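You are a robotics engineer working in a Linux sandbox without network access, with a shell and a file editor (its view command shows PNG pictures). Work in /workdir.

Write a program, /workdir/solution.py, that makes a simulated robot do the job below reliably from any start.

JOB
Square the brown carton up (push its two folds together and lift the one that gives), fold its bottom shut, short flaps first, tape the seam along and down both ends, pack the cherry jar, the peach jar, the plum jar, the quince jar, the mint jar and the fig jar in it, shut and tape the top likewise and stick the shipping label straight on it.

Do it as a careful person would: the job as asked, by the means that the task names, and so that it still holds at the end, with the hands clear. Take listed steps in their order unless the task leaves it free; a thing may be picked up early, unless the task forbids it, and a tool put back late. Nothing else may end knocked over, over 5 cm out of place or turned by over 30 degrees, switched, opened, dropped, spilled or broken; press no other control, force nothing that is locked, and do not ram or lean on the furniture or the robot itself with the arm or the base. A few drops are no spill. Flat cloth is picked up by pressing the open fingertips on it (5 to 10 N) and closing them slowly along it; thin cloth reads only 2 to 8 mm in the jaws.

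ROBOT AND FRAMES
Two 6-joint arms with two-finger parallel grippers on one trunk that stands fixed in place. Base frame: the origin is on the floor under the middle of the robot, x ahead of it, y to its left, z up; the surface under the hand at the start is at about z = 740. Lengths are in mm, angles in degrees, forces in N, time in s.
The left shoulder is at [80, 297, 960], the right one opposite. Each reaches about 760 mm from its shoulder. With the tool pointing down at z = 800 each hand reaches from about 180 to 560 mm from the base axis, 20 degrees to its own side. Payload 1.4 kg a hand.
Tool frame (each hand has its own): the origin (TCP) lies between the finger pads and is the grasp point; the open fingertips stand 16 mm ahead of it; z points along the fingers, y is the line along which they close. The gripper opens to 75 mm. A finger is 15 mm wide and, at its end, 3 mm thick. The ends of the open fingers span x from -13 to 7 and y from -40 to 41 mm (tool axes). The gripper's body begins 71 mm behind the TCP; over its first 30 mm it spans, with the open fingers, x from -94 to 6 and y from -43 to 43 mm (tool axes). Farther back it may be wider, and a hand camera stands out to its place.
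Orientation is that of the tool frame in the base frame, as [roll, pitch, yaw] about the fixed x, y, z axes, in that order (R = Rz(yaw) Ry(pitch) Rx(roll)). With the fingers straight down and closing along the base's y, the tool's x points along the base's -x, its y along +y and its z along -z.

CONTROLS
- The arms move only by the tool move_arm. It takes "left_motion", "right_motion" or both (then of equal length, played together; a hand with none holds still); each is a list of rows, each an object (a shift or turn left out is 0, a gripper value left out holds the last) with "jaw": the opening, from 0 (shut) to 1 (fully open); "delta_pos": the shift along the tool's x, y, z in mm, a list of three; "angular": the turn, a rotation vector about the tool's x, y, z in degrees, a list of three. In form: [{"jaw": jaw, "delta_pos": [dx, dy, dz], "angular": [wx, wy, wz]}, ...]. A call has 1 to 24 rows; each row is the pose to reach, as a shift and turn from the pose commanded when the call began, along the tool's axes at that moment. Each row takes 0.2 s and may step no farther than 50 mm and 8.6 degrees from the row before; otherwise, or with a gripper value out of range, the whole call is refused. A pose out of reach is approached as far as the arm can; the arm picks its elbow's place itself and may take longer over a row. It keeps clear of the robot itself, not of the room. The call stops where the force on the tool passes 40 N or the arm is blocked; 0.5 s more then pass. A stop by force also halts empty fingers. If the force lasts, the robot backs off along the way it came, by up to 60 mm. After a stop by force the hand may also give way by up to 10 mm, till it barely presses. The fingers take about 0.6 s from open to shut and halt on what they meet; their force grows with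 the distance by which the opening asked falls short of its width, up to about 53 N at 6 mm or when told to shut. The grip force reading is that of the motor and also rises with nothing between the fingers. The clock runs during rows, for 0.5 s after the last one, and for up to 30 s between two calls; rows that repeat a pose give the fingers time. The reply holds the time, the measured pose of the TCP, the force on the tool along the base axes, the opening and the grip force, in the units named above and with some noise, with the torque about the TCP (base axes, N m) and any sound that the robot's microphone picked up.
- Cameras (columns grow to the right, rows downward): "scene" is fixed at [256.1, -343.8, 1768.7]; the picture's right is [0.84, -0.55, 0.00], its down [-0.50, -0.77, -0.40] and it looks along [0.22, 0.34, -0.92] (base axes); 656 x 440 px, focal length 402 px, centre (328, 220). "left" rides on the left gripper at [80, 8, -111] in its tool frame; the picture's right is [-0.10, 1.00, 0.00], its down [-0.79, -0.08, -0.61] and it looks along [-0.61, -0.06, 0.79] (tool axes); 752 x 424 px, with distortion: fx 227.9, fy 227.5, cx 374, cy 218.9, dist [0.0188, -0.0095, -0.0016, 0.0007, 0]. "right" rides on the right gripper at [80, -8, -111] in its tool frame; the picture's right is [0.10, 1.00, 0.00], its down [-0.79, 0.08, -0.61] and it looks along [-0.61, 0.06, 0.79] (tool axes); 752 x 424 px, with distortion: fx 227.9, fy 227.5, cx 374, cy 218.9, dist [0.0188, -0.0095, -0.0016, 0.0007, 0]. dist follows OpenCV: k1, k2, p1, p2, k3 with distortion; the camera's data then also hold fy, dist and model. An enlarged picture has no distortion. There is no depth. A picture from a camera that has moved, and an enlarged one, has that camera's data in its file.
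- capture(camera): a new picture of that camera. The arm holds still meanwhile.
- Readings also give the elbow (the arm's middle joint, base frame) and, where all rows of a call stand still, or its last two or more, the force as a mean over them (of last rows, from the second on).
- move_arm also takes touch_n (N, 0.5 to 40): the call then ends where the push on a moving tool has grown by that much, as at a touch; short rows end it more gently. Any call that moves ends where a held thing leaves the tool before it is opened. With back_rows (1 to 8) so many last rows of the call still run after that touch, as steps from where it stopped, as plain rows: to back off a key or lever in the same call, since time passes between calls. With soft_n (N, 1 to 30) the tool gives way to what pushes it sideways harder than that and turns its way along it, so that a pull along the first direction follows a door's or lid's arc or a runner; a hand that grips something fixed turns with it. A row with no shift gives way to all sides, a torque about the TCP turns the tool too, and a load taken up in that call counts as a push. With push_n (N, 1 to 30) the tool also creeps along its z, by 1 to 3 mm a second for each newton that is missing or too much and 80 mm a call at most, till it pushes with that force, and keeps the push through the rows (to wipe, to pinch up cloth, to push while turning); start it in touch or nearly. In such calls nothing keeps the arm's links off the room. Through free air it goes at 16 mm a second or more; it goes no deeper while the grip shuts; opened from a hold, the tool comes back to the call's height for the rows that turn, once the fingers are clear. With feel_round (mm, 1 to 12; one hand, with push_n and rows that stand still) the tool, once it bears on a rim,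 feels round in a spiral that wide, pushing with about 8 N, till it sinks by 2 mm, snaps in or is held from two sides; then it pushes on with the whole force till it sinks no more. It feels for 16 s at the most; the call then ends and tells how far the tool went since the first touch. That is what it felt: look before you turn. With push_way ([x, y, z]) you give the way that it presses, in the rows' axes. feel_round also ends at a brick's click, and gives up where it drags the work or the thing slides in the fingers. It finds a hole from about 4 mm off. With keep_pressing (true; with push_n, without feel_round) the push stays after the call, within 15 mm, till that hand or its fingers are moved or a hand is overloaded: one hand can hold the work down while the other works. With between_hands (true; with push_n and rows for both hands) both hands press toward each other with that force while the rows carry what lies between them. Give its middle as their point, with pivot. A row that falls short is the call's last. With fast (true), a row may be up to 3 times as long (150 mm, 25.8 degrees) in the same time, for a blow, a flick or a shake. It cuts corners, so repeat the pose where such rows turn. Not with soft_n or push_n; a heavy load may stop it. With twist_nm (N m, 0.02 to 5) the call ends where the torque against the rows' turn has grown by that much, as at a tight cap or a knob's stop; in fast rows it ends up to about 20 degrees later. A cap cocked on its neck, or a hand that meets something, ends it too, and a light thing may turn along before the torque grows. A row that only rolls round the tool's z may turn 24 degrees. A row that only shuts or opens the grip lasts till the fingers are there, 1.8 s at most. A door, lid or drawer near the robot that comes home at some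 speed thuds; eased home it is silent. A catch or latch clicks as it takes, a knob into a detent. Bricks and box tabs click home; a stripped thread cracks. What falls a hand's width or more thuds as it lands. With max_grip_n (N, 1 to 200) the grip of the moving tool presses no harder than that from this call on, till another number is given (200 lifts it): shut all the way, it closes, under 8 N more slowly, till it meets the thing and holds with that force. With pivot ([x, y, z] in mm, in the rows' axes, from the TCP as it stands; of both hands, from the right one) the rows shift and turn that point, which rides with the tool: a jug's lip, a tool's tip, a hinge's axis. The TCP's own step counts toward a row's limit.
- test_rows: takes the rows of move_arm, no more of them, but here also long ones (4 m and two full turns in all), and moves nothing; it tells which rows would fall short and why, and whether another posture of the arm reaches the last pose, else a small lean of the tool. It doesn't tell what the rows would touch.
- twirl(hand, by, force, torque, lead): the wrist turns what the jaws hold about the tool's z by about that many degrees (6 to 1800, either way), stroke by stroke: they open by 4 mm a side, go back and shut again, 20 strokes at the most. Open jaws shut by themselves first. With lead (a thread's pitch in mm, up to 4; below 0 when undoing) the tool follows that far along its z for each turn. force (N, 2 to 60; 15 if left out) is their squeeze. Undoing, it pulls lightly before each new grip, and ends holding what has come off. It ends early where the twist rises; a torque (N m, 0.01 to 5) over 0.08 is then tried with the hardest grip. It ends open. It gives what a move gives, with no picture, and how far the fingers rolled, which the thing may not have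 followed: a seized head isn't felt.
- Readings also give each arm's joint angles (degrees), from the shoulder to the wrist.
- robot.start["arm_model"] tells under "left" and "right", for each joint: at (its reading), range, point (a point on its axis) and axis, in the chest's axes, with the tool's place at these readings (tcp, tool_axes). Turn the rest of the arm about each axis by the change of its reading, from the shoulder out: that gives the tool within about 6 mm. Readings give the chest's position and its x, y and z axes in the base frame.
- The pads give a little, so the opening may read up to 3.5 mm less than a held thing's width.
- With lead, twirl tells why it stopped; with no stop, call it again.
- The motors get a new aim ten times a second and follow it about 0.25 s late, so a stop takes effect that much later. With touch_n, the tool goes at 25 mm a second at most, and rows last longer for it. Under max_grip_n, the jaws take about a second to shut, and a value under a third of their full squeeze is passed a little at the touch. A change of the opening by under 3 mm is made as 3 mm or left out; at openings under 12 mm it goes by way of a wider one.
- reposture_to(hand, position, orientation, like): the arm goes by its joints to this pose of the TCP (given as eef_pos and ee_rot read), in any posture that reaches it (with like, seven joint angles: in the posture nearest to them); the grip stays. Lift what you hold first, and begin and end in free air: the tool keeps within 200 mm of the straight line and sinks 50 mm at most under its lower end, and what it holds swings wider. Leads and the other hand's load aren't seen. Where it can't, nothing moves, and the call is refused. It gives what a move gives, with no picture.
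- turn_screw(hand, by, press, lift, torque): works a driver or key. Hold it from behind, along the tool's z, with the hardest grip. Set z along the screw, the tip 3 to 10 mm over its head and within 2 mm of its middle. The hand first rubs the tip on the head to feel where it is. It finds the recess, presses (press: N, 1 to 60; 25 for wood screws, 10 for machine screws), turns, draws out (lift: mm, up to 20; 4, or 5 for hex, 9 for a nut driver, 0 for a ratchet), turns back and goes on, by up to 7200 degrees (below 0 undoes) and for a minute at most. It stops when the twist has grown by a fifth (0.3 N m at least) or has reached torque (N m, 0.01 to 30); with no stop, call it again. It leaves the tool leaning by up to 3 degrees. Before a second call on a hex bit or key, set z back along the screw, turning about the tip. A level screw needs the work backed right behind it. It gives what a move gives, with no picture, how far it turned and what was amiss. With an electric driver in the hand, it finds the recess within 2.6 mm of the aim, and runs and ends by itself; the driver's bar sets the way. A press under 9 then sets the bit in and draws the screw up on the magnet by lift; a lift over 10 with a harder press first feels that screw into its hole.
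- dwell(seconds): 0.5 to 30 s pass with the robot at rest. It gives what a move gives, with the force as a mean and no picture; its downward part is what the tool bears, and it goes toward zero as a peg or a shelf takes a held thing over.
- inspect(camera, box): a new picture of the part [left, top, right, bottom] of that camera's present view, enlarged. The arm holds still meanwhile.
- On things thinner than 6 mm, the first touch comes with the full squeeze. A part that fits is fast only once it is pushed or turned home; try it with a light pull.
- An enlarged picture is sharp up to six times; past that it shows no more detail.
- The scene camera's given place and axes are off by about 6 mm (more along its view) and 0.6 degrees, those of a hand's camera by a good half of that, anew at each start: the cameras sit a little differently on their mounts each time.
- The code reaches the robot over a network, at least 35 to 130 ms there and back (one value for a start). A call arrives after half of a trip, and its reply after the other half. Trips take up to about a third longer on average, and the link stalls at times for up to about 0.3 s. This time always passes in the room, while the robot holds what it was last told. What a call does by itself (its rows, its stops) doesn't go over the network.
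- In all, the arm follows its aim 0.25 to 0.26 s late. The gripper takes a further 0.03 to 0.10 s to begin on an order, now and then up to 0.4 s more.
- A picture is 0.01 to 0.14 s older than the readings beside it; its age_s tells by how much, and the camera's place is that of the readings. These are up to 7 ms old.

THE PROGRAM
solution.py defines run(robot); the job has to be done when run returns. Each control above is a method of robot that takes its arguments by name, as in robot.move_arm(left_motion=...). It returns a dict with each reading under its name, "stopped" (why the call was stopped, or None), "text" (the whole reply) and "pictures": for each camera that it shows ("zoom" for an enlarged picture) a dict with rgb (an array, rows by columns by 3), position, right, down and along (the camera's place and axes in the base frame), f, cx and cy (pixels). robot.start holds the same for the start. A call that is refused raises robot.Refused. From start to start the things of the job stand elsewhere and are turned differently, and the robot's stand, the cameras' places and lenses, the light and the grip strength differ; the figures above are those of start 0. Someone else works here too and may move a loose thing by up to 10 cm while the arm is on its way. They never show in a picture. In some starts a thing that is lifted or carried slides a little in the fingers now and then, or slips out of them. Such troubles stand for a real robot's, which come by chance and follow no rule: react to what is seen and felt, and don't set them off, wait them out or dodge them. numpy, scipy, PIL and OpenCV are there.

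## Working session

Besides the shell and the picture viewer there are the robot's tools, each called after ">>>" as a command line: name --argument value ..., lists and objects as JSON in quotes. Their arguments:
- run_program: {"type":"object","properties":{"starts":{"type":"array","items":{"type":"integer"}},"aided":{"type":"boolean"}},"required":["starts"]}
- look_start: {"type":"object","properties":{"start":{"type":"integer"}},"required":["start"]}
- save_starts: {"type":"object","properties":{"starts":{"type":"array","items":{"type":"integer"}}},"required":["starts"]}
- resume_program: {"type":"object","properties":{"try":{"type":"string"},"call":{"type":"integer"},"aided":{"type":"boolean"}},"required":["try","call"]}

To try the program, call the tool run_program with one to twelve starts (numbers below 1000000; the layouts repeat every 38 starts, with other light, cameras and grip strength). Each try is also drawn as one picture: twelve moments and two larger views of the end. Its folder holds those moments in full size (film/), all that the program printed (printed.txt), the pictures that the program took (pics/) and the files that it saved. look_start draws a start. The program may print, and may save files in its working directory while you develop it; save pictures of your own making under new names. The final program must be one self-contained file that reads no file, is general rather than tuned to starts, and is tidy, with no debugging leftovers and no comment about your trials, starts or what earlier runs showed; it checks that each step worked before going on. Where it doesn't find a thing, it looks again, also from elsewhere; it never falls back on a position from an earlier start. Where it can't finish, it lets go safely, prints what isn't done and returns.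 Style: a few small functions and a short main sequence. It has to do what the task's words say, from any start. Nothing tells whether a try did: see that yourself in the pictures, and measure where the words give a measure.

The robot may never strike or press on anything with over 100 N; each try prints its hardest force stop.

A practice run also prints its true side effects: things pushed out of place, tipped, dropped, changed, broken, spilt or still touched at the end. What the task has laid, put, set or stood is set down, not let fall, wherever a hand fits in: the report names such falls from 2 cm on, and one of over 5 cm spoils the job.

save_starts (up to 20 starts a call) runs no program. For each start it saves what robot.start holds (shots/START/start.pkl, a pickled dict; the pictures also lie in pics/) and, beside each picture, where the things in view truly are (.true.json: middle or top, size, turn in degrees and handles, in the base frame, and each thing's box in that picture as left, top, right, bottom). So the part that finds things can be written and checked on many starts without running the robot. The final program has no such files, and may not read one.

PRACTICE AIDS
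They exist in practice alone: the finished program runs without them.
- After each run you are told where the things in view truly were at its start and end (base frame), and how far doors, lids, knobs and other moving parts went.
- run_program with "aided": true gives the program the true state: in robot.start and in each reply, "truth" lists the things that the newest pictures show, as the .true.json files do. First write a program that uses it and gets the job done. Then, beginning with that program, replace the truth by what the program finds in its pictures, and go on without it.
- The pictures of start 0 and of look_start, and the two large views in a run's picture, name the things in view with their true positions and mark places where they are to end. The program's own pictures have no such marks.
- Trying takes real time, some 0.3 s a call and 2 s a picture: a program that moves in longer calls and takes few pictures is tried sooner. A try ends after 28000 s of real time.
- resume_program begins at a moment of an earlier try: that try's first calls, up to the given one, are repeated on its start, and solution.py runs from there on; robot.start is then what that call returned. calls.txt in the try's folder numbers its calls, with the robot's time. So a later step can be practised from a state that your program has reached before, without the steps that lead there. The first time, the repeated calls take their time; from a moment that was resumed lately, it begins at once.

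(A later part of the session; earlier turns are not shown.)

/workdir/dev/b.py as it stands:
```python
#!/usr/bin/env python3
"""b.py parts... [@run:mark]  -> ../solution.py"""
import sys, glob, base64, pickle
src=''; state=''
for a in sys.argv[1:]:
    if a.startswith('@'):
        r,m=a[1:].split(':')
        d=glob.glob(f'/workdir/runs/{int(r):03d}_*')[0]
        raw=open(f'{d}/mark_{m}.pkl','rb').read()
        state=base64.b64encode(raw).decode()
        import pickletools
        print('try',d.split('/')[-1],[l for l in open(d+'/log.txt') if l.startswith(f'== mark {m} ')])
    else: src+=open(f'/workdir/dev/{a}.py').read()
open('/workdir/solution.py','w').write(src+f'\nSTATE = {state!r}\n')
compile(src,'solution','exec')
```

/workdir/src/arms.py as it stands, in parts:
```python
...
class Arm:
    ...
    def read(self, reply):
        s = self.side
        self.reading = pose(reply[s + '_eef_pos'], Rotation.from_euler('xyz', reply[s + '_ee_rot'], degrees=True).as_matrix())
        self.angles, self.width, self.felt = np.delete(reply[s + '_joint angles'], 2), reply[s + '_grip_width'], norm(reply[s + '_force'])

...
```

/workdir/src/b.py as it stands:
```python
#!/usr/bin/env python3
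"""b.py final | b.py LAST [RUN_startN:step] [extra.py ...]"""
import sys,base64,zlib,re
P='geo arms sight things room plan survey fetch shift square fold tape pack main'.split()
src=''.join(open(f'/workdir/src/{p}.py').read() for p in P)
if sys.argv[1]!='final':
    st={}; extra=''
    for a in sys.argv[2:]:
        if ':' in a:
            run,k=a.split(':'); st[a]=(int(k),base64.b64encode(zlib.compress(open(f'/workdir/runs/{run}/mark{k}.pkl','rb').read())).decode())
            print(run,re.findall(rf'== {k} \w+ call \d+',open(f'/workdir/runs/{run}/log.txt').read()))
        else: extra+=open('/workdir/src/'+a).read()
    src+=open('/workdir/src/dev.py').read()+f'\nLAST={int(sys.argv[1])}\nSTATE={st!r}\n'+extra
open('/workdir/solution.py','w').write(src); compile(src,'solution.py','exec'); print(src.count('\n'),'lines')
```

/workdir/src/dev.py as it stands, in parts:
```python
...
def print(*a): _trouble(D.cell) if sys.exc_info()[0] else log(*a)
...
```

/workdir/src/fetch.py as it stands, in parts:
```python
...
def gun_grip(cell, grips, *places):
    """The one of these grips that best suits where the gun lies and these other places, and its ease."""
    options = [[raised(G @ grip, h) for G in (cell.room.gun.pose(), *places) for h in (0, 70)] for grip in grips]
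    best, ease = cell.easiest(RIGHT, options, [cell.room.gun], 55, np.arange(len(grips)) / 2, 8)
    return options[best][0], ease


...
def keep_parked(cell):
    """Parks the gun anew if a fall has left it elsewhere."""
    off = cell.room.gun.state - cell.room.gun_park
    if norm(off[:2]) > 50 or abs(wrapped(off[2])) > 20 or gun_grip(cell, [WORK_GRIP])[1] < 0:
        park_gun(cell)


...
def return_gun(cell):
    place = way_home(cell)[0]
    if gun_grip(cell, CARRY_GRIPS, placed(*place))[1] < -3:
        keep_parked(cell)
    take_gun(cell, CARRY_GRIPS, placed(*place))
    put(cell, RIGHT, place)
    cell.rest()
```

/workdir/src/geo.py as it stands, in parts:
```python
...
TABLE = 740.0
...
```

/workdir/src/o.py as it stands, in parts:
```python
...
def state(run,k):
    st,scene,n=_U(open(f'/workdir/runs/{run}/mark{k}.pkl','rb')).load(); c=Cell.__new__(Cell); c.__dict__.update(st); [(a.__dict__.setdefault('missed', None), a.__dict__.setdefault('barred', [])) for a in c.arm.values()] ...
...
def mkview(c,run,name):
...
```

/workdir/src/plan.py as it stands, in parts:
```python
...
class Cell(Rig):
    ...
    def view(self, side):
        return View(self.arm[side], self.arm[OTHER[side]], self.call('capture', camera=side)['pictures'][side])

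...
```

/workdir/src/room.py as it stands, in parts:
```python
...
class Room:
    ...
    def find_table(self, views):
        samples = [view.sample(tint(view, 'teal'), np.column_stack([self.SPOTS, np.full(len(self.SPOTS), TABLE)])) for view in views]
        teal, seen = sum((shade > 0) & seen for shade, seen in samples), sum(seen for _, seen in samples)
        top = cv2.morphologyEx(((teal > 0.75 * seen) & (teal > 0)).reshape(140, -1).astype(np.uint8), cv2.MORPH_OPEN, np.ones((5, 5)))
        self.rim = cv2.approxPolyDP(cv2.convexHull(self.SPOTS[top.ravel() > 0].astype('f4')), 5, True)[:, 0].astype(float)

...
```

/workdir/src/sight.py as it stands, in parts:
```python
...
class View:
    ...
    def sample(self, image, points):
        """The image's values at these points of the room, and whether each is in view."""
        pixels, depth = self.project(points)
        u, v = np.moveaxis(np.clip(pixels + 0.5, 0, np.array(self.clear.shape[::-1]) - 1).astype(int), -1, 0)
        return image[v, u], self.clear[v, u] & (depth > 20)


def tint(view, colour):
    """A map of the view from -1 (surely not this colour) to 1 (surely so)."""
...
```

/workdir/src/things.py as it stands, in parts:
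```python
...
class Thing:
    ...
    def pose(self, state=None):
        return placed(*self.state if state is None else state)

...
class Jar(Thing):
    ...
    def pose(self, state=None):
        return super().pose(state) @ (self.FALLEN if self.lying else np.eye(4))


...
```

View /workdir/pics/a.png

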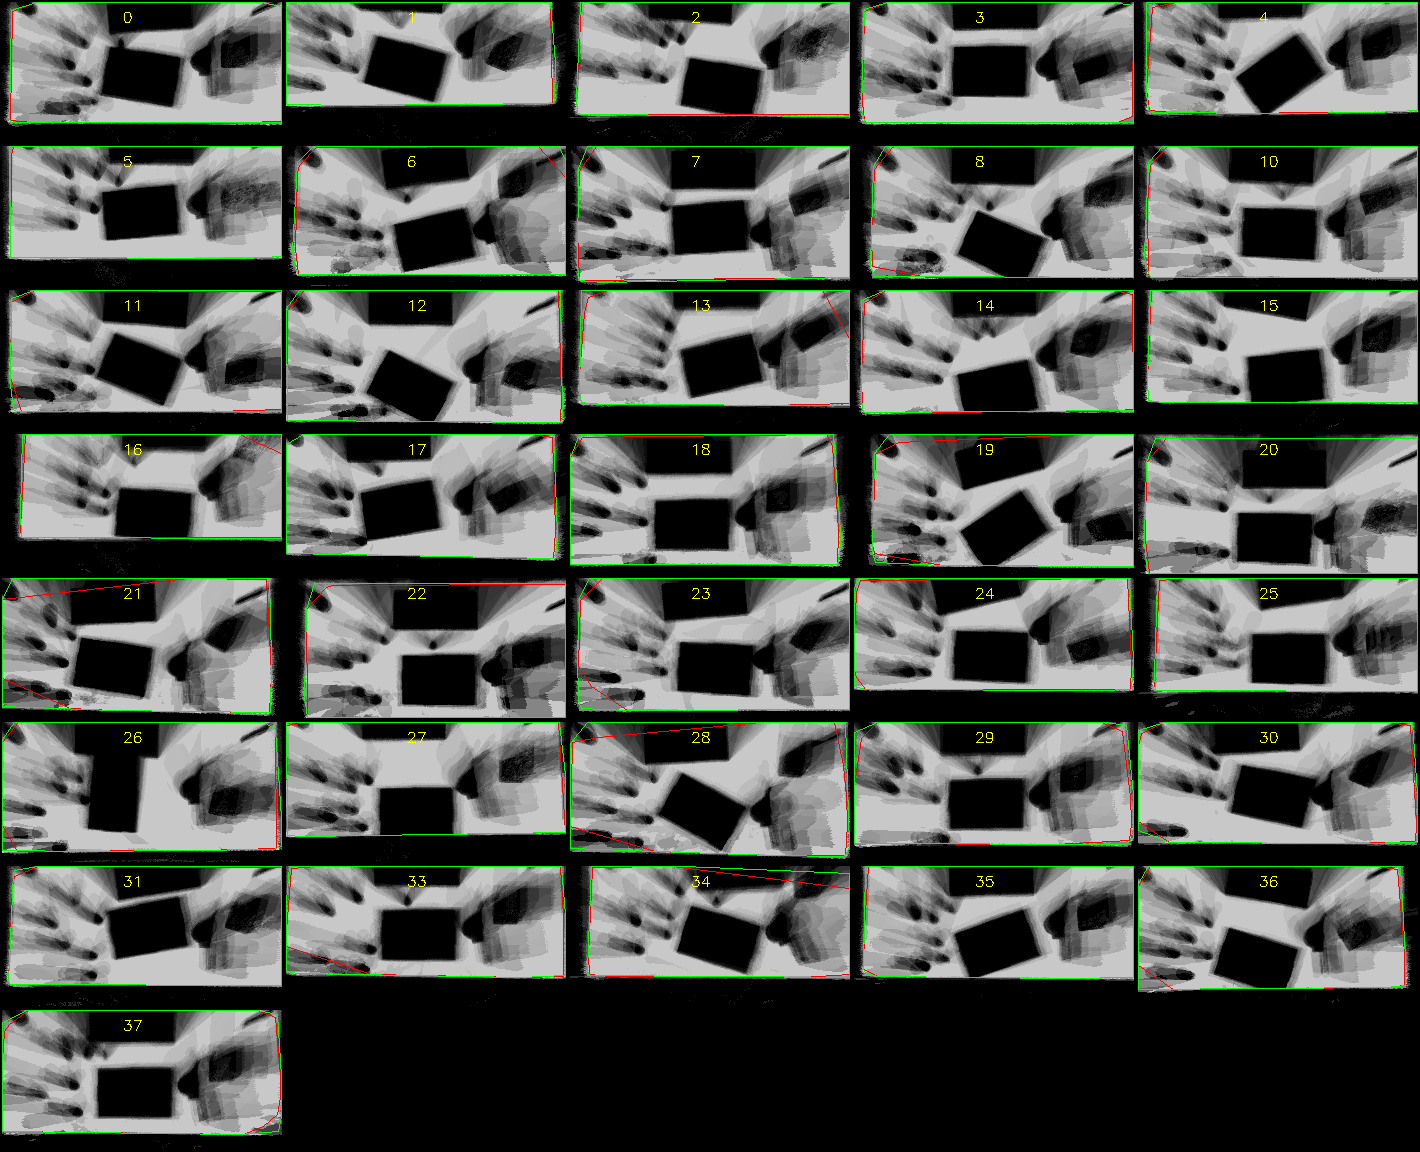

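```bash
cd /workdir/src; ./e <<'E'
sub('room.py', """        samples = [view.sample(tint(view, 'teal'), np.column_stack([self.SPOTS, np.full(len(self.SPOTS), TABLE)])) for view in views]
        teal, seen = sum((shade > 0) & seen for shade, seen in samples), sum(seen for _, seen in samples)
        top = cv2.morphologyEx(((teal > 0.75 * seen) & (teal > 0)).reshape(140, -1).astype(np.uint8), cv2.MORPH_OPEN, np.ones((5, 5)))
""", """        \"\"\"Its top shows in most views of a spot, or in some of them where things stand in the way.\"\"\"
        samples = [view.sample(tint(view, 'teal'), np.column_stack([self.SPOTS, np.full(len(self.SPOTS), TABLE)])) for view in views]
        share = sum((shade > 0) & seen for shade, seen in samples) / np.maximum(sum(seen for _, seen in samples), 1)
        plain, shaded = [cv2.morphologyEx(np.uint8(share > least).reshape(140, -1), cv2.MORPH_OPEN, np.ones((k, k))) for least, k in ((0.75, 5), (0.3, 9))]
        top = plain | cv2.erode(shaded, np.ones((5, 5)))
""")
E
cat > /tmp/t7.py <<'E'
exec(open('o.py').read())
run='109_start33'; r=state(run,1).room
names=sorted(f.split('/')[-1][:-5] for f in glob.glob(f'/workdir/runs/{run}/pics/*.json') if 'left' in f or 'right' in f)[2:26]
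r.find_table([mkview(state(run,1),run,n) for n in names]); print(r.rim.tolist())
c=state('109_start16',99); r=c.room
import o
def tk(cell,grips,*p):
    T,e=gun_grip(cell,grips,*p); print('take',e,len(grips)); return inv(r.gun.pose())@T
take_gun=tk; put=lambda c,s,p:(print('put',p), r.gun.__setattr__('state',p)); c.rest=lambda *a:0; shove_gun=lambda c:print('shove')
keep_parked(c); print(gun_grip(c,[WORK_GRIP])[1]); return_gun(c)
E
python3 -c "exec(open('/tmp/t7.py').read())"; tail -14 dry.py; OMP_NUM_THREADS=1 OPENBLAS_NUM_THREADS=1 timeout 560 python3 dry.py 1 2 26
```

```text
[[845.0, 680.0], [675.0, 695.0], [320.0, 695.0], [310.0, 635.0], [290.0, -480.0], [300.0, -700.0], [600.0, -700.0], [845.0, -680.0]]
take 2.061014766380662 4
put [ 425. -510.   50.]
25.902523483944066
take 18.456287126515804 4
put [ 587.2 -332.2    6.4]
    for step in STEPS[1:]:
        try:
            step(c)
            if step.__name__=='square_up': r.carton.state[4]=-12
        except Trouble as e: notes.append(f'FAIL {step.__name__}: {e} '+'<'.join(f.name for f in traceback.extract_tb(sys.exc_info()[2])[:0:-1])); break
    pickle.dump({k:v for k,v in c.__dict__.items()},open(f'/tmp/dry{run[9:]}.pkl','wb'))
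    return f"{run[9:]:>3} {time.time()-t:.0f}s "+' '.join(notes)+' | '+' '.join(f'{k}:{v:.0f}' for k,v in low.items() if v<2)
if __name__=='__main__':
    runs={}
    for f in sorted(glob.glob('/workdir/runs/0[6-9]*/mark1.pkl')+glob.glob('/workdir/runs/[1-9]*/mark1.pkl')):
        run=f.split('/')[3]; runs[int(run[9:])%38]=run
    seed=int(sys.argv[1]); pick=[int(a) for a in sys.argv[2:]] or sorted(runs)
    with Pool(2) as p:
        for line in p.imap(one,[(runs[s],seed+s) for s in pick]): print(line,flush=True)
  2 151s 3d17 4c18 5c9 7h18 7h9 7h19 7h14 8c18 9c13 10c7 | 
 26 153s 3d17 4c18 5c9 7h18 7h9 7h19 7h14 8c19 9c13 9c14 10c7 12h17 | 
```

```bash
cd /workdir/src; ./b.py 13 w.py; df -h /workdir | tail -1
```

```text
2332 lines
/dev/vda        252G  9.4G   72G  12% /
```

>>> run_program --starts '[40,41,42,43,44,46,47,48,49,50]' --aided true

```text
start 40: the program ran to its end; ended at 1552 s after 777 calls; force stops 0; side effects: none; picture: runs/112_start40/film.png
truly, at the start (base frame, mm): brown carton middle [438.0, 22.0, 742.0], turned -101.0 degrees; cherry jar middle [468.0, 228.0, 770.0], turned -154.0 degrees; brown carton inside top [399.0, 29.0, 818.0], turned -101.0 degrees; peach jar middle [668.0, 145.0, 770.0], turned 93.0 degrees; plum jar middle [492.0, 316.0, 770.0], turned -70.0 degrees; quince jar middle [651.0, 233.0, 770.0], turned -153.0 degrees; mint jar middle [663.0, 349.0, 770.0], turned 112.0 degrees; fig jar middle [488.0, 471.0, 770.0], turned 95.0 degrees; shipping label middle [583.0, -451.0, 815.0], turned -117.0 degrees; brown carton back bottom flap middle [328.0, -110.0, 751.0], turned to 0.0 degrees (shut 90.0, open 0.0); brown carton front bottom flap middle [356.0, 37.0, 742.0], turned to 0.0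 degrees (shut 90.0, open 0.0); brown carton back wall middle [411.0, -125.0, 751.0], turned to 178.0 degrees (shut 90.0, open 0.0); brown carton left bottom flap middle [366.0, 71.0, 748.0], turned to 0.0 degrees (shut 90.0, open 0.0); brown carton left wall middle [445.0, 57.0, 748.0], turned to 2.0 degrees (shut 90.0, open 0.0); brown carton back top flap middle [493.0, -141.0, 751.0], turned to 0.0 degrees (shut 90.0, open 0.0); brown carton front top flap middle [521.0, 7.0, 742.0], turned to 0.0 degrees (shut 90.0, open 0.0)
truly, at the end (base frame, mm): brown carton middle [520.0, 45.0, 787.0], turned -38.0 degrees; shipping label middle [453.0, -47.0, 835.0], turned -130.0 degrees; brown carton left top flap middle [416.0, 29.0, 829.0], turned to 89.9 degrees (shut 90.0, open 0.0); brown carton back top flap middle [450.0, -47.0, 833.0], turned to 90.1 degrees (shut 90.0, open 0.0); brown carton left wall middle [385.0, 52.0, 787.0], turned to 89.3 degrees (shut 90.0, open 0.0); brown carton back wall middle [427.0, -77.0, 787.0], turned to 90.7 degrees (shut 90.0, open 0.0); brown carton right top flap middle [531.0, -62.0, 829.0], turned to 89.9 degrees (shut 90.0, open 0.0); brown carton front top flap middle [496.0, 15.0, 833.0], turned to 90.2 degrees (shut 90.0, open 0.0); brown carton right wall middle [562.0, -85.0, 787.0], turned to 89.3 degrees (shut 90.0, open 0.0); red tape gun middle [566.0, -312.0, 769.0], turned -3.0 degrees
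truly, parts that move: brown carton back bottom flap turns from 90 (shut) to 0 (open) degrees: 0 at the start, -42.4 to 90.6 on the way, 90 at the end; brown carton front bottom flap turns from 90 (shut) to 0 (open) degrees: 0 at the start, 0 to 90.5 on the way, 90 at the end; brown carton back wall turns from 90 (shut) to 0 (open) degrees: 178 at the start, 45 to 178 on the way, 90.7 at the end; brown carton left bottom flap turns from 90 (shut) to 0 (open) degrees: 0 at the start, 0 to 148.2 on the way, 89.7 at the end; brown carton left wall turns from 90 (shut) to 0 (open) degrees: 2 at the start, 2 to 135 on the way, 89.3 at the end; brown carton back top flap turns from 90 (shut) to 0 (open) degrees: 0 at the start, -4.6 to 90.3 on the way, 90.1 at the end; brown carton front top flap turns from 90 (shut) to 0 (open) degrees: 0 at the start, -2.6 to 90.3 on the way, 90.2 at the end; brown carton right bottom flap turns from 90 (shut) to 0 (open) degrees: -0 at the start, -0.1 to 148.3 on the way, 89.7 at the end

start 41: the program ran to its end; ended at 1455 s after 724 calls; force stops 0; side effects: none; picture: runs/112_start41/film.png
truly, at the start (base frame, mm): cherry jar middle [352.0, 228.0, 770.0], turned -20.0 degrees; brown carton inside top [461.0, 93.0, 818.0], turned -91.0 degrees; peach jar middle [437.0, 300.0, 770.0], turned 79.0 degrees; plum jar middle [456.0, 453.0, 770.0], turned 93.0 degrees; quince jar middle [668.0, 302.0, 770.0], turned 87.0 degrees; mint jar middle [417.0, 375.0, 770.0], turned -76.0 degrees; fig jar middle [521.0, 274.0, 770.0], turned -95.0 degrees; shipping label middle [479.0, -476.0, 815.0], turned -70.0 degrees; brown carton back bottom flap middle [414.0, -56.0, 751.0], turned to 0.0 degrees (shut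 90.0, open 0.0); brown carton right bottom flap middle [417.0, -91.0, 744.0], turned to -0.0 degrees (shut 90.0, open 0.0); brown carton front bottom flap middle [417.0, 94.0, 742.0], turned to 0.0 degrees (shut 90.0, open 0.0); brown carton left bottom flap middle [421.0, 129.0, 748.0], turned to 0.0 degrees (shut 90.0, open 0.0); brown carton back wall middle [498.0, -58.0, 751.0], turned to 178.0 degrees (shut 90.0, open 0.0); brown carton left wall middle [501.0, 127.0, 748.0], turned to 2.0 degrees (shut 90.0, open 0.0); brown carton back top flap middle [581.0, -59.0, 751.0], turned to 0.0 degrees (shut 90.0, open 0.0); brown carton front top flap middle [584.0, 91.0, 742.0], turned to 0.0 degrees (shut 90.0, open 0.0)
truly, at the end (base frame, mm): brown carton middle [518.0, 47.0, 787.0], turned -37.0 degrees; shipping label middle [447.0, -46.0, 835.0], turned 53.0 degrees; brown carton left top flap middle [417.0, 29.0, 829.0], turned to 89.9 degrees (shut 90.0, open 0.0); brown carton back top flap middle [454.0, -49.0, 833.0], turned to 90.2 degrees (shut 90.0, open 0.0); brown carton left wall middle [385.0, 51.0, 787.0], turned to 87.4 degrees (shut 90.0, open 0.0); brown carton back wall middle [431.0, -80.0, 787.0], turned to 92.6 degrees (shut 90.0, open 0.0); brown carton right top flap middle [532.0, -62.0, 829.0], turned to 89.9 degrees (shut 90.0, open 0.0); brown carton front top flap middle [495.0, 16.0, 833.0], turned to 90.2 degrees (shut 90.0, open 0.0); red tape gun middle [498.0, -284.0, 769.0], turned 13.0 degrees; brown carton right wall middle [564.0, -84.0, 787.0], turned to 87.4 degrees (shut 90.0, open 0.0); label feeder middle [503.0, -467.0, 777.0], turned -70.0 degrees
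truly, parts that move: brown carton back bottom flap turns from 90 (shut) to 0 (open) degrees: 0 at the start, -41.5 to 90.4 on the way, 90 at the end; brown carton right bottom flap turns from 90 (shut) to 0 (open) degrees: -0 at the start, -0 to 149.4 on the way, 89.7 at the end; brown carton front bottom flap turns from 90 (shut) to 0 (open) degrees: 0 at the start, 0 to 90.4 on the way, 90 at the end; brown carton left bottom flap turns from 90 (shut) to 0 (open) degrees: 0 at the start, 0 to 151.8 on the way, 89.7 at the end; brown carton back wall turns from 90 (shut) to 0 (open) degrees: 178 at the start, 45 to 178 on the way, 92.6 at the end; brown carton left wall turns from 90 (shut) to 0 (open) degrees: 2 at the start, 2 to 135 on the way, 87.4 at the end; brown carton back top flap turns from 90 (shut) to 0 (open) degrees: 0 at the start, -2.8 to 90.3 on the way, 90.2 at the end; brown carton front top flap turns from 90 (shut) to 0 (open) degrees: 0 at the start, -1.5 to 90.3 on the way, 90.2 at the end

start 42: the program ran to its end; ended at 1439 s after 695 calls; force stops 0; side effects: none; picture: runs/112_start42/film.png
truly, at the start (base frame, mm): brown carton middle [436.0, 45.0, 742.0], turned -55.0 degrees; cherry jar middle [490.0, 330.0, 770.0], turned -144.0 degrees; brown carton inside top [403.0, 22.0, 818.0], turned -55.0 degrees; peach jar middle [540.0, 233.0, 770.0], turned 13.0 degrees; plum jar middle [691.0, 268.0, 770.0], turned 31.0 degrees; quince jar middle [385.0, 285.0, 770.0], turned -116.0 degrees; mint jar middle [656.0, 369.0, 770.0], turned 45.0 degrees; fig jar middle [555.0, 477.0, 770.0], turned 37.0 degrees; shipping label middle [576.0, -488.0, 815.0], turned -86.0 degrees; brown carton left bottom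 flap middle [350.0, 28.0, 748.0], turned to 0.0 degrees (shut 90.0, open 0.0); brown carton front bottom flap middle [367.0, -3.0, 742.0], turned to 0.0 degrees (shut 90.0, open 0.0); brown carton left wall middle [416.0, 73.0, 748.0], turned to 2.0 degrees (shut 90.0, open 0.0); brown carton back bottom flap middle [452.0, -126.0, 751.0], turned to 0.0 degrees (shut 90.0, open 0.0); brown carton left top flap middle [482.0, 119.0, 748.0], turned to 0.0 degrees (shut 90.0, open 0.0); brown carton back wall middle [521.0, -79.0, 751.0], turned to 178.0 degrees (shut 90.0, open 0.0); brown carton front top flap middle [505.0, 92.0, 742.0], turned to 0.0 degrees (shut 90.0, open 0.0)
truly, at the end (base frame, mm): brown carton middle [521.0, 35.0, 787.0], turned -42.0 degrees; shipping label middle [442.0, -50.0, 835.0], turned 48.0 degrees; brown carton back top flap middle [447.0, -54.0, 833.0], turned to 90.1 degrees (shut 90.0, open 0.0); brown carton left top flap middle [417.0, 26.0, 829.0], turned to 89.9 degrees (shut 90.0, open 0.0); brown carton left wall middle [388.0, 50.0, 787.0], turned to 88.5 degrees (shut 90.0, open 0.0); brown carton back wall middle [422.0, -83.0, 787.0], turned to 91.5 degrees (shut 90.0, open 0.0); brown carton right top flap middle [526.0, -74.0, 829.0], turned to 89.9 degrees (shut 90.0, open 0.0); brown carton front top flap middle [495.0, 6.0, 833.0], turned to 90.2 degrees (shut 90.0, open 0.0); brown carton right wall middle [555.0, -98.0, 787.0], turned to 88.5 degrees (shut 90.0, open 0.0); red tape gun middle [541.0, -316.0, 769.0], turned 5.0 degrees
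truly, parts that move: brown carton left bottom flap turns from 90 (shut) to 0 (open) degrees: 0 at the start, 0 to 149.9 on the way, 89.7 at the end; brown carton front bottom flap turns from 90 (shut) to 0 (open) degrees: 0 at the start, 0 to 90.4 on the way, 90 at the end; brown carton left wall turns from 90 (shut) to 0 (open) degrees: 2 at the start, 2 to 135 on the way, 88.5 at the end; brown carton back bottom flap turns from 90 (shut) to 0 (open) degrees: 0 at the start, -42 to 90.5 on the way, 90 at the end; brown carton left top flap turns from 90 (shut) to 0 (open) degrees: 0 at the start, -0.2 to 105 on the way, 89.9 at the end; brown carton back wall turns from 90 (shut) to 0 (open) degrees: 178 at the start, 45 to 178 on the way, 91.5 at the end; brown carton front top flap turns from 90 (shut) to 0 (open) degrees: 0 at the start, -1.7 to 90.3 on the way, 90.2 at the end; brown carton right bottom flap turns from 90 (shut) to 0 (open) degrees: -0 at the start, -0 to 150.6 on the way, 89.7 at the end

start 43: the program ran to its end; ended at 1469 s after 725 calls; force stops 0; side effects: none; picture: runs/112_start43/film.png
truly, at the start (base frame, mm): brown carton middle [508.0, 77.0, 742.0], turned -86.0 degrees; cherry jar middle [455.0, 337.0, 770.0], turned -77.0 degrees; brown carton inside top [468.0, 74.0, 818.0], turned -86.0 degrees; peach jar middle [536.0, 232.0, 770.0], turned 5.0 degrees; plum jar middle [700.0, 216.0, 770.0], turned 164.0 degrees; quince jar middle [715.0, 356.0, 770.0], turned -4.0 degrees; mint jar middle [576.0, 333.0, 770.0], turned -154.0 degrees; fig jar middle [670.0, 112.0, 770.0], turned -67.0 degrees; shipping label middle [524.0, -460.0, 815.0], turned -82.0 degrees; brown carton back bottom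 flap middle [435.0, -79.0, 751.0], turned to 0.0 degrees (shut 90.0, open 0.0); brown carton left bottom flap middle [425.0, 106.0, 748.0], turned to 0.0 degrees (shut 90.0, open 0.0); brown carton back wall middle [519.0, -72.0, 751.0], turned to 178.0 degrees (shut 90.0, open 0.0); brown carton front bottom flap middle [424.0, 71.0, 742.0], turned to 0.0 degrees (shut 90.0, open 0.0); brown carton left wall middle [505.0, 112.0, 748.0], turned to 2.0 degrees (shut 90.0, open 0.0); brown carton back top flap middle [602.0, -66.0, 751.0], turned to 0.0 degrees (shut 90.0, open 0.0); red tape gun middle [525.0, -291.0, 769.0], turned 8.0 degrees
truly, at the end (base frame, mm): brown carton middle [519.0, 42.0, 787.0], turned -40.0 degrees; shipping label middle [447.0, -47.0, 835.0], turned 50.0 degrees; brown carton back top flap middle [449.0, -50.0, 833.0], turned to 90.2 degrees (shut 90.0, open 0.0); brown carton left top flap middle [416.0, 29.0, 829.0], turned to 89.9 degrees (shut 90.0, open 0.0); brown carton back wall middle [425.0, -79.0, 787.0], turned to 91.8 degrees (shut 90.0, open 0.0); brown carton left wall middle [386.0, 53.0, 787.0], turned to 88.2 degrees (shut 90.0, open 0.0); brown carton right top flap middle [528.0, -66.0, 829.0], turned to 89.9 degrees (shut 90.0, open 0.0); brown carton front top flap middle [495.0, 13.0, 833.0], turned to 90.2 degrees (shut 90.0, open 0.0); red tape gun middle [529.0, -295.0, 769.0], turned 7.0 degrees; brown carton right wall middle [558.0, -90.0, 787.0], turned to 88.2 degrees (shut 90.0, open 0.0)
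truly, parts that move: brown carton back bottom flap turns from 90 (shut) to 0 (open) degrees: 0 at the start, -42.7 to 90.4 on the way, 90 at the end; brown carton left bottom flap turns from 90 (shut) to 0 (open) degrees: 0 at the start, 0 to 152.9 on the way, 89.7 at the end; brown carton back wall turns from 90 (shut) to 0 (open) degrees: 178 at the start, 45 to 178 on the way, 91.8 at the end; brown carton front bottom flap turns from 90 (shut) to 0 (open) degrees: 0 at the start, 0 to 90.4 on the way, 90 at the end; brown carton left wall turns from 90 (shut) to 0 (open) degrees: 2 at the start, 2 to 135 on the way, 88.2 at the end; brown carton back top flap turns from 90 (shut) to 0 (open) degrees: 0 at the start, -4.6 to 90.3 on the way, 90.2 at the end; brown carton right bottom flap turns from 90 (shut) to 0 (open) degrees: -0 at the start, -0.1 to 148.7 on the way, 89.7 at the end; brown carton right wall turns from 90 (shut) to 0 (open) degrees: 2 at the start, 2 to 90.4 on the way, 88.2 at the end

start 44: the program ran to its end; ended at 1486 s after 753 calls; force stops 0; side effects: none; picture: runs/112_start44/film.png
truly, at the start (base frame, mm): brown carton middle [347.0, 32.0, 742.0], turned -78.0 degrees; cherry jar middle [492.0, 348.0, 770.0], turned 148.0 degrees; brown carton inside top [309.0, 23.0, 818.0], turned -78.0 degrees; peach jar middle [389.0, 236.0, 770.0], turned 73.0 degrees; plum jar middle [452.0, 468.0, 770.0], turned 61.0 degrees; quince jar middle [390.0, 351.0, 770.0], turned 66.0 degrees; mint jar middle [296.0, 214.0, 770.0], turned -174.0 degrees; fig jar middle [568.0, 94.0, 770.0], turned 20.0 degrees; shipping label middle [600.0, -421.0, 815.0], turned -86.0 degrees; brown carton left bottom flap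 middle [262.0, 49.0, 748.0], turned to 0.0 degrees (shut 90.0, open 0.0); brown carton front bottom flap middle [265.0, 14.0, 742.0], turned to 0.0 degrees (shut 90.0, open 0.0); brown carton left wall middle [340.0, 66.0, 748.0], turned to 2.0 degrees (shut 90.0, open 0.0); brown carton back bottom flap middle [298.0, -132.0, 751.0], turned to 0.0 degrees (shut 90.0, open 0.0); brown carton back wall middle [380.0, -114.0, 751.0], turned to 178.0 degrees (shut 90.0, open 0.0); brown carton left top flap middle [418.0, 84.0, 748.0], turned to 0.0 degrees (shut 90.0, open 0.0); brown carton front top flap middle [429.0, 50.0, 742.0], turned to 0.0 degrees (shut 90.0, open 0.0)
truly, at the end (base frame, mm): brown carton middle [504.0, 48.0, 787.0], turned -37.0 degrees; shipping label middle [432.0, -42.0, 835.0], turned 54.0 degrees; brown carton left top flap middle [401.0, 29.0, 829.0], turned to 89.9 degrees (shut 90.0, open 0.0); brown carton back top flap middle [439.0, -47.0, 833.0], turned to 90.0 degrees (shut 90.0, open 0.0); brown carton left wall middle [370.0, 51.0, 787.0], turned to 88.5 degrees (shut 90.0, open 0.0); brown carton back wall middle [416.0, -78.0, 787.0], turned to 91.5 degrees (shut 90.0, open 0.0); red tape gun middle [422.0, -303.0, 769.0], turned 19.0 degrees; brown carton right top flap middle [519.0, -60.0, 829.0], turned to 89.9 degrees (shut 90.0, open 0.0); brown carton front top flap middle [482.0, 17.0, 833.0], turned to 90.2 degrees (shut 90.0, open 0.0); brown carton right wall middle [550.0, -82.0, 787.0], turned to 88.5 degrees (shut 90.0, open 0.0)
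truly, parts that move: brown carton left bottom flap turns from 90 (shut) to 0 (open) degrees: 0 at the start, 0 to 147.6 on the way, 89.7 at the end; brown carton front bottom flap turns from 90 (shut) to 0 (open) degrees: 0 at the start, 0 to 90.4 on the way, 90 at the end; brown carton left wall turns from 90 (shut) to 0 (open) degrees: 2 at the start, 2 to 135 on the way, 88.5 at the end; brown carton back bottom flap turns from 90 (shut) to 0 (open) degrees: 0 at the start, -41.2 to 90.4 on the way, 90 at the end; brown carton back wall turns from 90 (shut) to 0 (open) degrees: 178 at the start, 45 to 178 on the way, 91.5 at the end; brown carton left top flap turns from 90 (shut) to 0 (open) degrees: 0 at the start, -0.9 to 105.5 on the way, 89.9 at the end; brown carton front top flap turns from 90 (shut) to 0 (open) degrees: 0 at the start, -1.7 to 90.3 on the way, 90.2 at the end; brown carton right top flap turns from 90 (shut) to 0 (open) degrees: -0 at the start, -0.4 to 106.5 on the way, 89.9 at the end

start 46: the program ran to its end; ended at 1480 s after 750 calls; force stops 1, the hardest at 43 N; side effects: none; picture: runs/112_start46/film.png
truly, at the start (base frame, mm): cherry jar middle [548.0, 13.0, 770.0], turned -78.0 degrees; brown carton inside top [335.0, 46.0, 818.0], turned -115.0 degrees; peach jar middle [298.0, 292.0, 770.0], turned 44.0 degrees; plum jar middle [507.0, 294.0, 770.0], turned -38.0 degrees; quince jar middle [449.0, 408.0, 770.0], turned 94.0 degrees; mint jar middle [486.0, 205.0, 770.0], turned 135.0 degrees; fig jar middle [577.0, 154.0, 770.0], turned 100.0 degrees; shipping label middle [557.0, -515.0, 815.0], turned -94.0 degrees; brown carton back bottom flap middle [233.0, -71.0, 751.0], turned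 to 0.0 degrees (shut 90.0, open 0.0); brown carton back wall middle [309.0, -106.0, 751.0], turned to 178.0 degrees (shut 90.0, open 0.0); brown carton front bottom flap middle [295.0, 65.0, 742.0], turned to 0.0 degrees (shut 90.0, open 0.0); brown carton back top flap middle [385.0, -141.0, 751.0], turned to 0.0 degrees (shut 90.0, open 0.0); brown carton left bottom flap middle [313.0, 95.0, 748.0], turned to 0.0 degrees (shut 90.0, open 0.0); brown carton left wall middle [386.0, 62.0, 748.0], turned to 2.0 degrees (shut 90.0, open 0.0); brown carton front top flap middle [447.0, -5.0, 742.0], turned to 0.0 degrees (shut 90.0, open 0.0); brown carton left top flap middle [459.0, 29.0, 748.0], turned to 0.0 degrees (shut 90.0, open 0.0)
truly, at the end (base frame, mm): brown carton middle [513.0, 45.0, 787.0], turned -38.0 degrees; shipping label middle [438.0, -45.0, 835.0], turned 53.0 degrees; brown carton left top flap middle [412.0, 28.0, 829.0], turned to 89.9 degrees (shut 90.0, open 0.0); brown carton back top flap middle [448.0, -50.0, 833.0], turned to 90.1 degrees (shut 90.0, open 0.0); brown carton left wall middle [380.0, 50.0, 787.0], turned to 87.4 degrees (shut 90.0, open 0.0); brown carton back wall middle [425.0, -81.0, 787.0], turned to 92.6 degrees (shut 90.0, open 0.0); red tape gun middle [428.0, -309.0, 769.0], turned 16.0 degrees; brown carton front top flap middle [490.0, 15.0, 833.0], turned to 90.2 degrees (shut 90.0, open 0.0); brown carton right top flap middle [527.0, -64.0, 829.0], turned to 89.9 degrees (shut 90.0, open 0.0); brown carton right wall middle [558.0, -86.0, 787.0], turned to 87.4 degrees (shut 90.0, open 0.0)
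truly, parts that move: brown carton back bottom flap turns from 90 (shut) to 0 (open) degrees: 0 at the start, -39.9 to 90.4 on the way, 90 at the end; brown carton back wall turns from 90 (shut) to 0 (open) degrees: 178 at the start, 45 to 178 on the way, 92.6 at the end; brown carton front bottom flap turns from 90 (shut) to 0 (open) degrees: 0 at the start, -0.1 to 90.4 on the way, 90 at the end; brown carton back top flap turns from 90 (shut) to 0 (open) degrees: 0 at the start, -3.3 to 90.3 on the way, 90.1 at the end; brown carton left bottom flap turns from 90 (shut) to 0 (open) degrees: 0 at the start, 0 to 151.9 on the way, 89.7 at the end; brown carton left wall turns from 90 (shut) to 0 (open) degrees: 2 at the start, 2 to 135 on the way, 87.4 at the end; brown carton front top flap turns from 90 (shut) to 0 (open) degrees: 0 at the start, -1.9 to 90.3 on the way, 90.2 at the end; brown carton left top flap turns from 90 (shut) to 0 (open) degrees: 0 at the start, -1.7 to 105 on the way, 89.9 at the end

start 47: the program ran to its end; ended at 1462 s after 719 calls; force stops 0; side effects: none; picture: runs/112_start47/film.png
truly, at the start (base frame, mm): brown carton middle [508.0, 115.0, 742.0], turned -87.0 degrees; cherry jar middle [434.0, 298.0, 770.0], turned 159.0 degrees; brown carton inside top [468.0, 113.0, 818.0], turned -87.0 degrees; peach jar middle [330.0, 244.0, 770.0], turned -130.0 degrees; plum jar middle [525.0, 525.0, 770.0], turned -178.0 degrees; quince jar middle [695.0, 195.0, 770.0], turned 15.0 degrees; mint jar middle [350.0, 395.0, 770.0], turned -92.0 degrees; fig jar middle [594.0, 511.0, 770.0], turned -88.0 degrees; shipping label middle [552.0, -402.0, 815.0], turned -97.0 degrees; brown carton back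 bottom flap middle [433.0, -39.0, 751.0], turned to 0.0 degrees (shut 90.0, open 0.0); brown carton front bottom flap middle [424.0, 110.0, 742.0], turned to 0.0 degrees (shut 90.0, open 0.0); brown carton left bottom flap middle [426.0, 146.0, 748.0], turned to 0.0 degrees (shut 90.0, open 0.0); brown carton back wall middle [516.0, -35.0, 751.0], turned to 178.0 degrees (shut 90.0, open 0.0); brown carton left wall middle [506.0, 150.0, 748.0], turned to 2.0 degrees (shut 90.0, open 0.0); brown carton back top flap middle [600.0, -30.0, 751.0], turned to 0.0 degrees (shut 90.0, open 0.0); brown carton front top flap middle [591.0, 120.0, 742.0], turned to 0.0 degrees (shut 90.0, open 0.0)
truly, at the end (base frame, mm): brown carton middle [513.0, 41.0, 787.0], turned -39.0 degrees; shipping label middle [447.0, -50.0, 835.0], turned -131.0 degrees; brown carton back top flap middle [443.0, -51.0, 833.0], turned to 90.2 degrees (shut 90.0, open 0.0); brown carton left top flap middle [410.0, 28.0, 829.0], turned to 89.9 degrees (shut 90.0, open 0.0); brown carton back wall middle [419.0, -81.0, 787.0], turned to 91.7 degrees (shut 90.0, open 0.0); brown carton left wall middle [379.0, 51.0, 787.0], turned to 88.3 degrees (shut 90.0, open 0.0); brown carton right top flap middle [522.0, -67.0, 829.0], turned to 89.9 degrees (shut 90.0, open 0.0); brown carton front top flap middle [489.0, 11.0, 833.0], turned to 90.2 degrees (shut 90.0, open 0.0); brown carton right wall middle [553.0, -91.0, 787.0], turned to 88.3 degrees (shut 90.0, open 0.0); red tape gun middle [553.0, -252.0, 769.0], turned 6.0 degrees
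truly, parts that move: brown carton back bottom flap turns from 90 (shut) to 0 (open) degrees: 0 at the start, -42.1 to 90.4 on the way, 90 at the end; brown carton front bottom flap turns from 90 (shut) to 0 (open) degrees: 0 at the start, 0 to 90.4 on the way, 90 at the end; brown carton left bottom flap turns from 90 (shut) to 0 (open) degrees: 0 at the start, 0 to 149 on the way, 89.7 at the end; brown carton back wall turns from 90 (shut) to 0 (open) degrees: 178 at the start, 45 to 178 on the way, 91.7 at the end; brown carton left wall turns from 90 (shut) to 0 (open) degrees: 2 at the start, 2 to 135 on the way, 88.3 at the end; brown carton back top flap turns from 90 (shut) to 0 (open) degrees: 0 at the start, -4.2 to 90.3 on the way, 90.2 at the end; brown carton front top flap turns from 90 (shut) to 0 (open) degrees: 0 at the start, -1.6 to 90.3 on the way, 90.2 at the end; brown carton right bottom flap turns from 90 (shut) to 0 (open) degrees: -0 at the start, -0 to 150 on the way, 89.7 at the end

start 48: the program ran to its end; ended at 1509 s after 733 calls; force stops 0; side effects: none; picture: runs/112_start48/film.png
truly, at the start (base frame, mm): brown carton middle [411.0, 72.0, 742.0], turned -93.0 degrees; cherry jar middle [267.0, 253.0, 770.0], turned -127.0 degrees; brown carton inside top [372.0, 74.0, 818.0], turned -93.0 degrees; peach jar middle [520.0, 264.0, 770.0], turned 87.0 degrees; plum jar middle [420.0, 241.0, 770.0], turned -125.0 degrees; quince jar middle [383.0, 377.0, 770.0], turned 86.0 degrees; mint jar middle [594.0, -17.0, 770.0], turned -21.0 degrees; fig jar middle [557.0, 397.0, 770.0], turned 18.0 degrees; shipping label middle [539.0, -483.0, 815.0], turned -71.0 degrees; brown carton back bottom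 flap middle [320.0, -74.0, 751.0], turned to 0.0 degrees (shut 90.0, open 0.0); brown carton back wall middle [404.0, -78.0, 751.0], turned to 178.0 degrees (shut 90.0, open 0.0); brown carton front bottom flap middle [328.0, 76.0, 742.0], turned to 0.0 degrees (shut 90.0, open 0.0); brown carton left bottom flap middle [333.0, 111.0, 748.0], turned to 0.0 degrees (shut 90.0, open 0.0); brown carton left wall middle [413.0, 107.0, 748.0], turned to 2.0 degrees (shut 90.0, open 0.0); brown carton back top flap middle [488.0, -82.0, 751.0], turned to 0.0 degrees (shut 90.0, open 0.0); brown carton front top flap middle [495.0, 67.0, 742.0], turned to 0.0 degrees (shut 90.0, open 0.0)
truly, at the end (base frame, mm): brown carton middle [518.0, 50.0, 787.0], turned -38.0 degrees; shipping label middle [447.0, -42.0, 835.0], turned 51.0 degrees; brown carton left top flap middle [416.0, 34.0, 829.0], turned to 89.9 degrees (shut 90.0, open 0.0); brown carton back top flap middle [452.0, -44.0, 833.0], turned to 90.2 degrees (shut 90.0, open 0.0); brown carton left wall middle [385.0, 57.0, 787.0], turned to 87.8 degrees (shut 90.0, open 0.0); red tape gun middle [419.0, -297.0, 769.0], turned 1.0 degrees; brown carton back wall middle [428.0, -74.0, 787.0], turned to 92.2 degrees (shut 90.0, open 0.0); brown carton front top flap middle [495.0, 20.0, 833.0], turned to 90.2 degrees (shut 90.0, open 0.0); brown carton right top flap middle [531.0, -58.0, 829.0], turned to 89.9 degrees (shut 90.0, open 0.0); brown carton right wall middle [561.0, -81.0, 787.0], turned to 87.8 degrees (shut 90.0, open 0.0)
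truly, parts that move: brown carton back bottom flap turns from 90 (shut) to 0 (open) degrees: 0 at the start, -42.5 to 90.4 on the way, 90 at the end; brown carton back wall turns from 90 (shut) to 0 (open) degrees: 178 at the start, 45 to 178 on the way, 92.2 at the end; brown carton front bottom flap turns from 90 (shut) to 0 (open) degrees: 0 at the start, 0 to 90.4 on the way, 90 at the end; brown carton left bottom flap turns from 90 (shut) to 0 (open) degrees: 0 at the start, 0 to 152.2 on the way, 89.7 at the end; brown carton left wall turns from 90 (shut) to 0 (open) degrees: 2 at the start, 2 to 135 on the way, 87.8 at the end; brown carton back top flap turns from 90 (shut) to 0 (open) degrees: 0 at the start, -4.3 to 90.3 on the way, 90.2 at the end; brown carton front top flap turns from 90 (shut) to 0 (open) degrees: 0 at the start, -3.1 to 90.3 on the way, 90.2 at the end; brown carton left top flap turns from 90 (shut) to 0 (open) degrees: 0 at the start, -1.1 to 104.9 on the way, 89.9 at the end

start 49: the program ran to its end; ended at 1491 s after 704 calls; force stops 0; side effects: none; picture: runs/112_start49/film.png
truly, at the start (base frame, mm): cherry jar middle [330.0, 453.0, 770.0], turned 12.0 degrees; brown carton inside top [446.0, 91.0, 818.0], turned -113.0 degrees; peach jar middle [455.0, 253.0, 770.0], turned 151.0 degrees; plum jar middle [315.0, 234.0, 770.0], turned 154.0 degrees; quince jar middle [370.0, 343.0, 770.0], turned 39.0 degrees; mint jar middle [619.0, 253.0, 770.0], turned -113.0 degrees; fig jar middle [481.0, 374.0, 770.0], turned -177.0 degrees; shipping label middle [398.0, -480.0, 815.0], turned -95.0 degrees; brown carton back bottom flap middle [347.0, -30.0, 751.0], turned to 0.0 degrees (shut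 90.0, open 0.0); brown carton back wall middle [424.0, -63.0, 751.0], turned to 178.0 degrees (shut 90.0, open 0.0); brown carton front bottom flap middle [406.0, 108.0, 742.0], turned to 0.0 degrees (shut 90.0, open 0.0); brown carton left bottom flap middle [423.0, 139.0, 748.0], turned to 0.0 degrees (shut 90.0, open 0.0); brown carton left wall middle [497.0, 108.0, 748.0], turned to 2.0 degrees (shut 90.0, open 0.0); brown carton back top flap middle [502.0, -95.0, 751.0], turned to 0.0 degrees (shut 90.0, open 0.0); brown carton front top flap middle [560.0, 43.0, 742.0], turned to 0.0 degrees (shut 90.0, open 0.0); brown carton left top flap middle [570.0, 76.0, 748.0], turned to 0.0 degrees (shut 90.0, open 0.0)
truly, at the end (base frame, mm): brown carton middle [516.0, 42.0, 787.0], turned -37.0 degrees; shipping label middle [447.0, -51.0, 835.0], turned 53.0 degrees; brown carton back top flap middle [451.0, -54.0, 833.0], turned to 90.2 degrees (shut 90.0, open 0.0); brown carton left top flap middle [414.0, 25.0, 829.0], turned to 89.9 degrees (shut 90.0, open 0.0); brown carton left wall middle [383.0, 46.0, 787.0], turned to 87.4 degrees (shut 90.0, open 0.0); brown carton back wall middle [428.0, -84.0, 787.0], turned to 92.6 degrees (shut 90.0, open 0.0); red tape gun middle [471.0, -297.0, 769.0], turned 9.0 degrees; brown carton right top flap middle [530.0, -67.0, 829.0], turned to 89.9 degrees (shut 90.0, open 0.0); brown carton front top flap middle [493.0, 12.0, 833.0], turned to 90.2 degrees (shut 90.0, open 0.0); label feeder middle [424.0, -483.0, 777.0], turned -95.0 degrees; brown carton right wall middle [561.0, -89.0, 787.0], turned to 87.4 degrees (shut 90.0, open 0.0)
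truly, parts that move: brown carton back bottom flap turns from 90 (shut) to 0 (open) degrees: 0 at the start, -42.4 to 90.4 on the way, 90 at the end; brown carton back wall turns from 90 (shut) to 0 (open) degrees: 178 at the start, 45 to 178 on the way, 92.6 at the end; brown carton front bottom flap turns from 90 (shut) to 0 (open) degrees: 0 at the start, 0 to 90.4 on the way, 90 at the end; brown carton left bottom flap turns from 90 (shut) to 0 (open) degrees: 0 at the start, 0 to 153.6 on the way, 89.7 at the end; brown carton left wall turns from 90 (shut) to 0 (open) degrees: 2 at the start, 2 to 135 on the way, 87.4 at the end; brown carton back top flap turns from 90 (shut) to 0 (open) degrees: 0 at the start, -3.1 to 90.3 on the way, 90.2 at the end; brown carton front top flap turns from 90 (shut) to 0 (open) degrees: 0 at the start, -1.9 to 90.3 on the way, 90.2 at the end; brown carton left top flap turns from 90 (shut) to 0 (open) degrees: 0 at the start, -1 to 105.8 on the way, 89.9 at the end

start 50: the program ran to its end; ended at 1617 s after 775 calls; force stops 2, the hardest at 58 N; side effects: post label is still touched; picture: runs/112_start50/film.png
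truly, at the start (base frame, mm): cherry jar middle [492.0, 340.0, 770.0], turned 35.0 degrees; brown carton inside top [359.0, 161.0, 818.0], turned -117.0 degrees; peach jar middle [247.0, 313.0, 770.0], turned 61.0 degrees; plum jar middle [250.0, 207.0, 770.0], turned -72.0 degrees; quince jar middle [406.0, 483.0, 770.0], turned 177.0 degrees; mint jar middle [540.0, 485.0, 770.0], turned -125.0 degrees; fig jar middle [352.0, 370.0, 770.0], turned 63.0 degrees; shipping label middle [389.0, -437.0, 815.0], turned -109.0 degrees; brown carton back bottom flap middle [252.0, 47.0, 751.0], turned to 0.0 degrees (shut 90.0, open 0.0); brown carton back wall middle [327.0, 9.0, 751.0], turned to 178.0 degrees (shut 90.0, open 0.0); brown carton back top flap middle [401.0, -29.0, 751.0], turned to 0.0 degrees (shut 90.0, open 0.0); brown carton front bottom flap middle [320.0, 181.0, 742.0], turned to 0.0 degrees (shut 90.0, open 0.0); brown carton left bottom flap middle [339.0, 210.0, 748.0], turned to 0.0 degrees (shut 90.0, open 0.0); brown carton left wall middle [410.0, 174.0, 748.0], turned to 2.0 degrees (shut 90.0, open 0.0); brown carton front top flap middle [469.0, 105.0, 742.0], turned to 0.0 degrees (shut 90.0, open 0.0); brown carton left top flap middle [482.0, 138.0, 748.0], turned to 0.0 degrees (shut 90.0, open 0.0)
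truly, at the end (base frame, mm): brown carton middle [523.0, 63.0, 787.0], turned -34.0 degrees; brown carton inside top [480.0, -1.0, 748.0], turned -34.0 degrees; shipping label middle [388.0, -436.0, 890.0], turned 155.0 degrees; label feeder middle [413.0, -445.0, 777.0], turned -109.0 degrees; red tape gun middle [534.0, -558.0, 769.0], turned 38.0 degrees; brown carton left top flap middle [422.0, 39.0, 829.0], turned to 90.0 degrees (shut 90.0, open 0.0); brown carton left wall middle [390.0, 59.0, 787.0], turned to 87.4 degrees (shut 90.0, open 0.0); brown carton front top flap middle [502.0, 31.0, 833.0], turned to 90.3 degrees (shut 90.0, open 0.0); brown carton back wall middle [443.0, -69.0, 787.0], turned to 92.6 degrees (shut 90.0, open 0.0); brown carton back top flap middle [464.0, -37.0, 833.0], turned to 90.1 degrees (shut 90.0, open 0.0); brown carton right top flap middle [543.0, -45.0, 829.0], turned to 90.0 degrees (shut 90.0, open 0.0); brown carton right wall middle [576.0, -65.0, 787.0], turned to 87.4 degrees (shut 90.0, open 0.0)
truly, parts that move: brown carton back bottom flap turns from 90 (shut) to 0 (open) degrees: 0 at the start, -39.6 to 90.4 on the way, 90 at the end; brown carton back wall turns from 90 (shut) to 0 (open) degrees: 178 at the start, 45 to 178 on the way, 92.6 at the end; brown carton back top flap turns from 90 (shut) to 0 (open) degrees: 0 at the start, -8.2 to 90.3 on the way, 90.1 at the end; brown carton front bottom flap turns from 90 (shut) to 0 (open) degrees: 0 at the start, -0.6 to 90.4 on the way, 90 at the end; brown carton left bottom flap turns from 90 (shut) to 0 (open) degrees: 0 at the start, 0 to 150.9 on the way, 89.7 at the end; brown carton left wall turns from 90 (shut) to 0 (open) degrees: 2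 at the start, 2 to 135 on the way, 87.4 at the end; brown carton front top flap turns from 90 (shut) to 0 (open) degrees: 0 at the start, -0.8 to 90.3 on the way, 90.3 at the end; brown carton left top flap turns from 90 (shut) to 0 (open) degrees: 0 at the start, -1.2 to 105 on the way, 90 at the end
```

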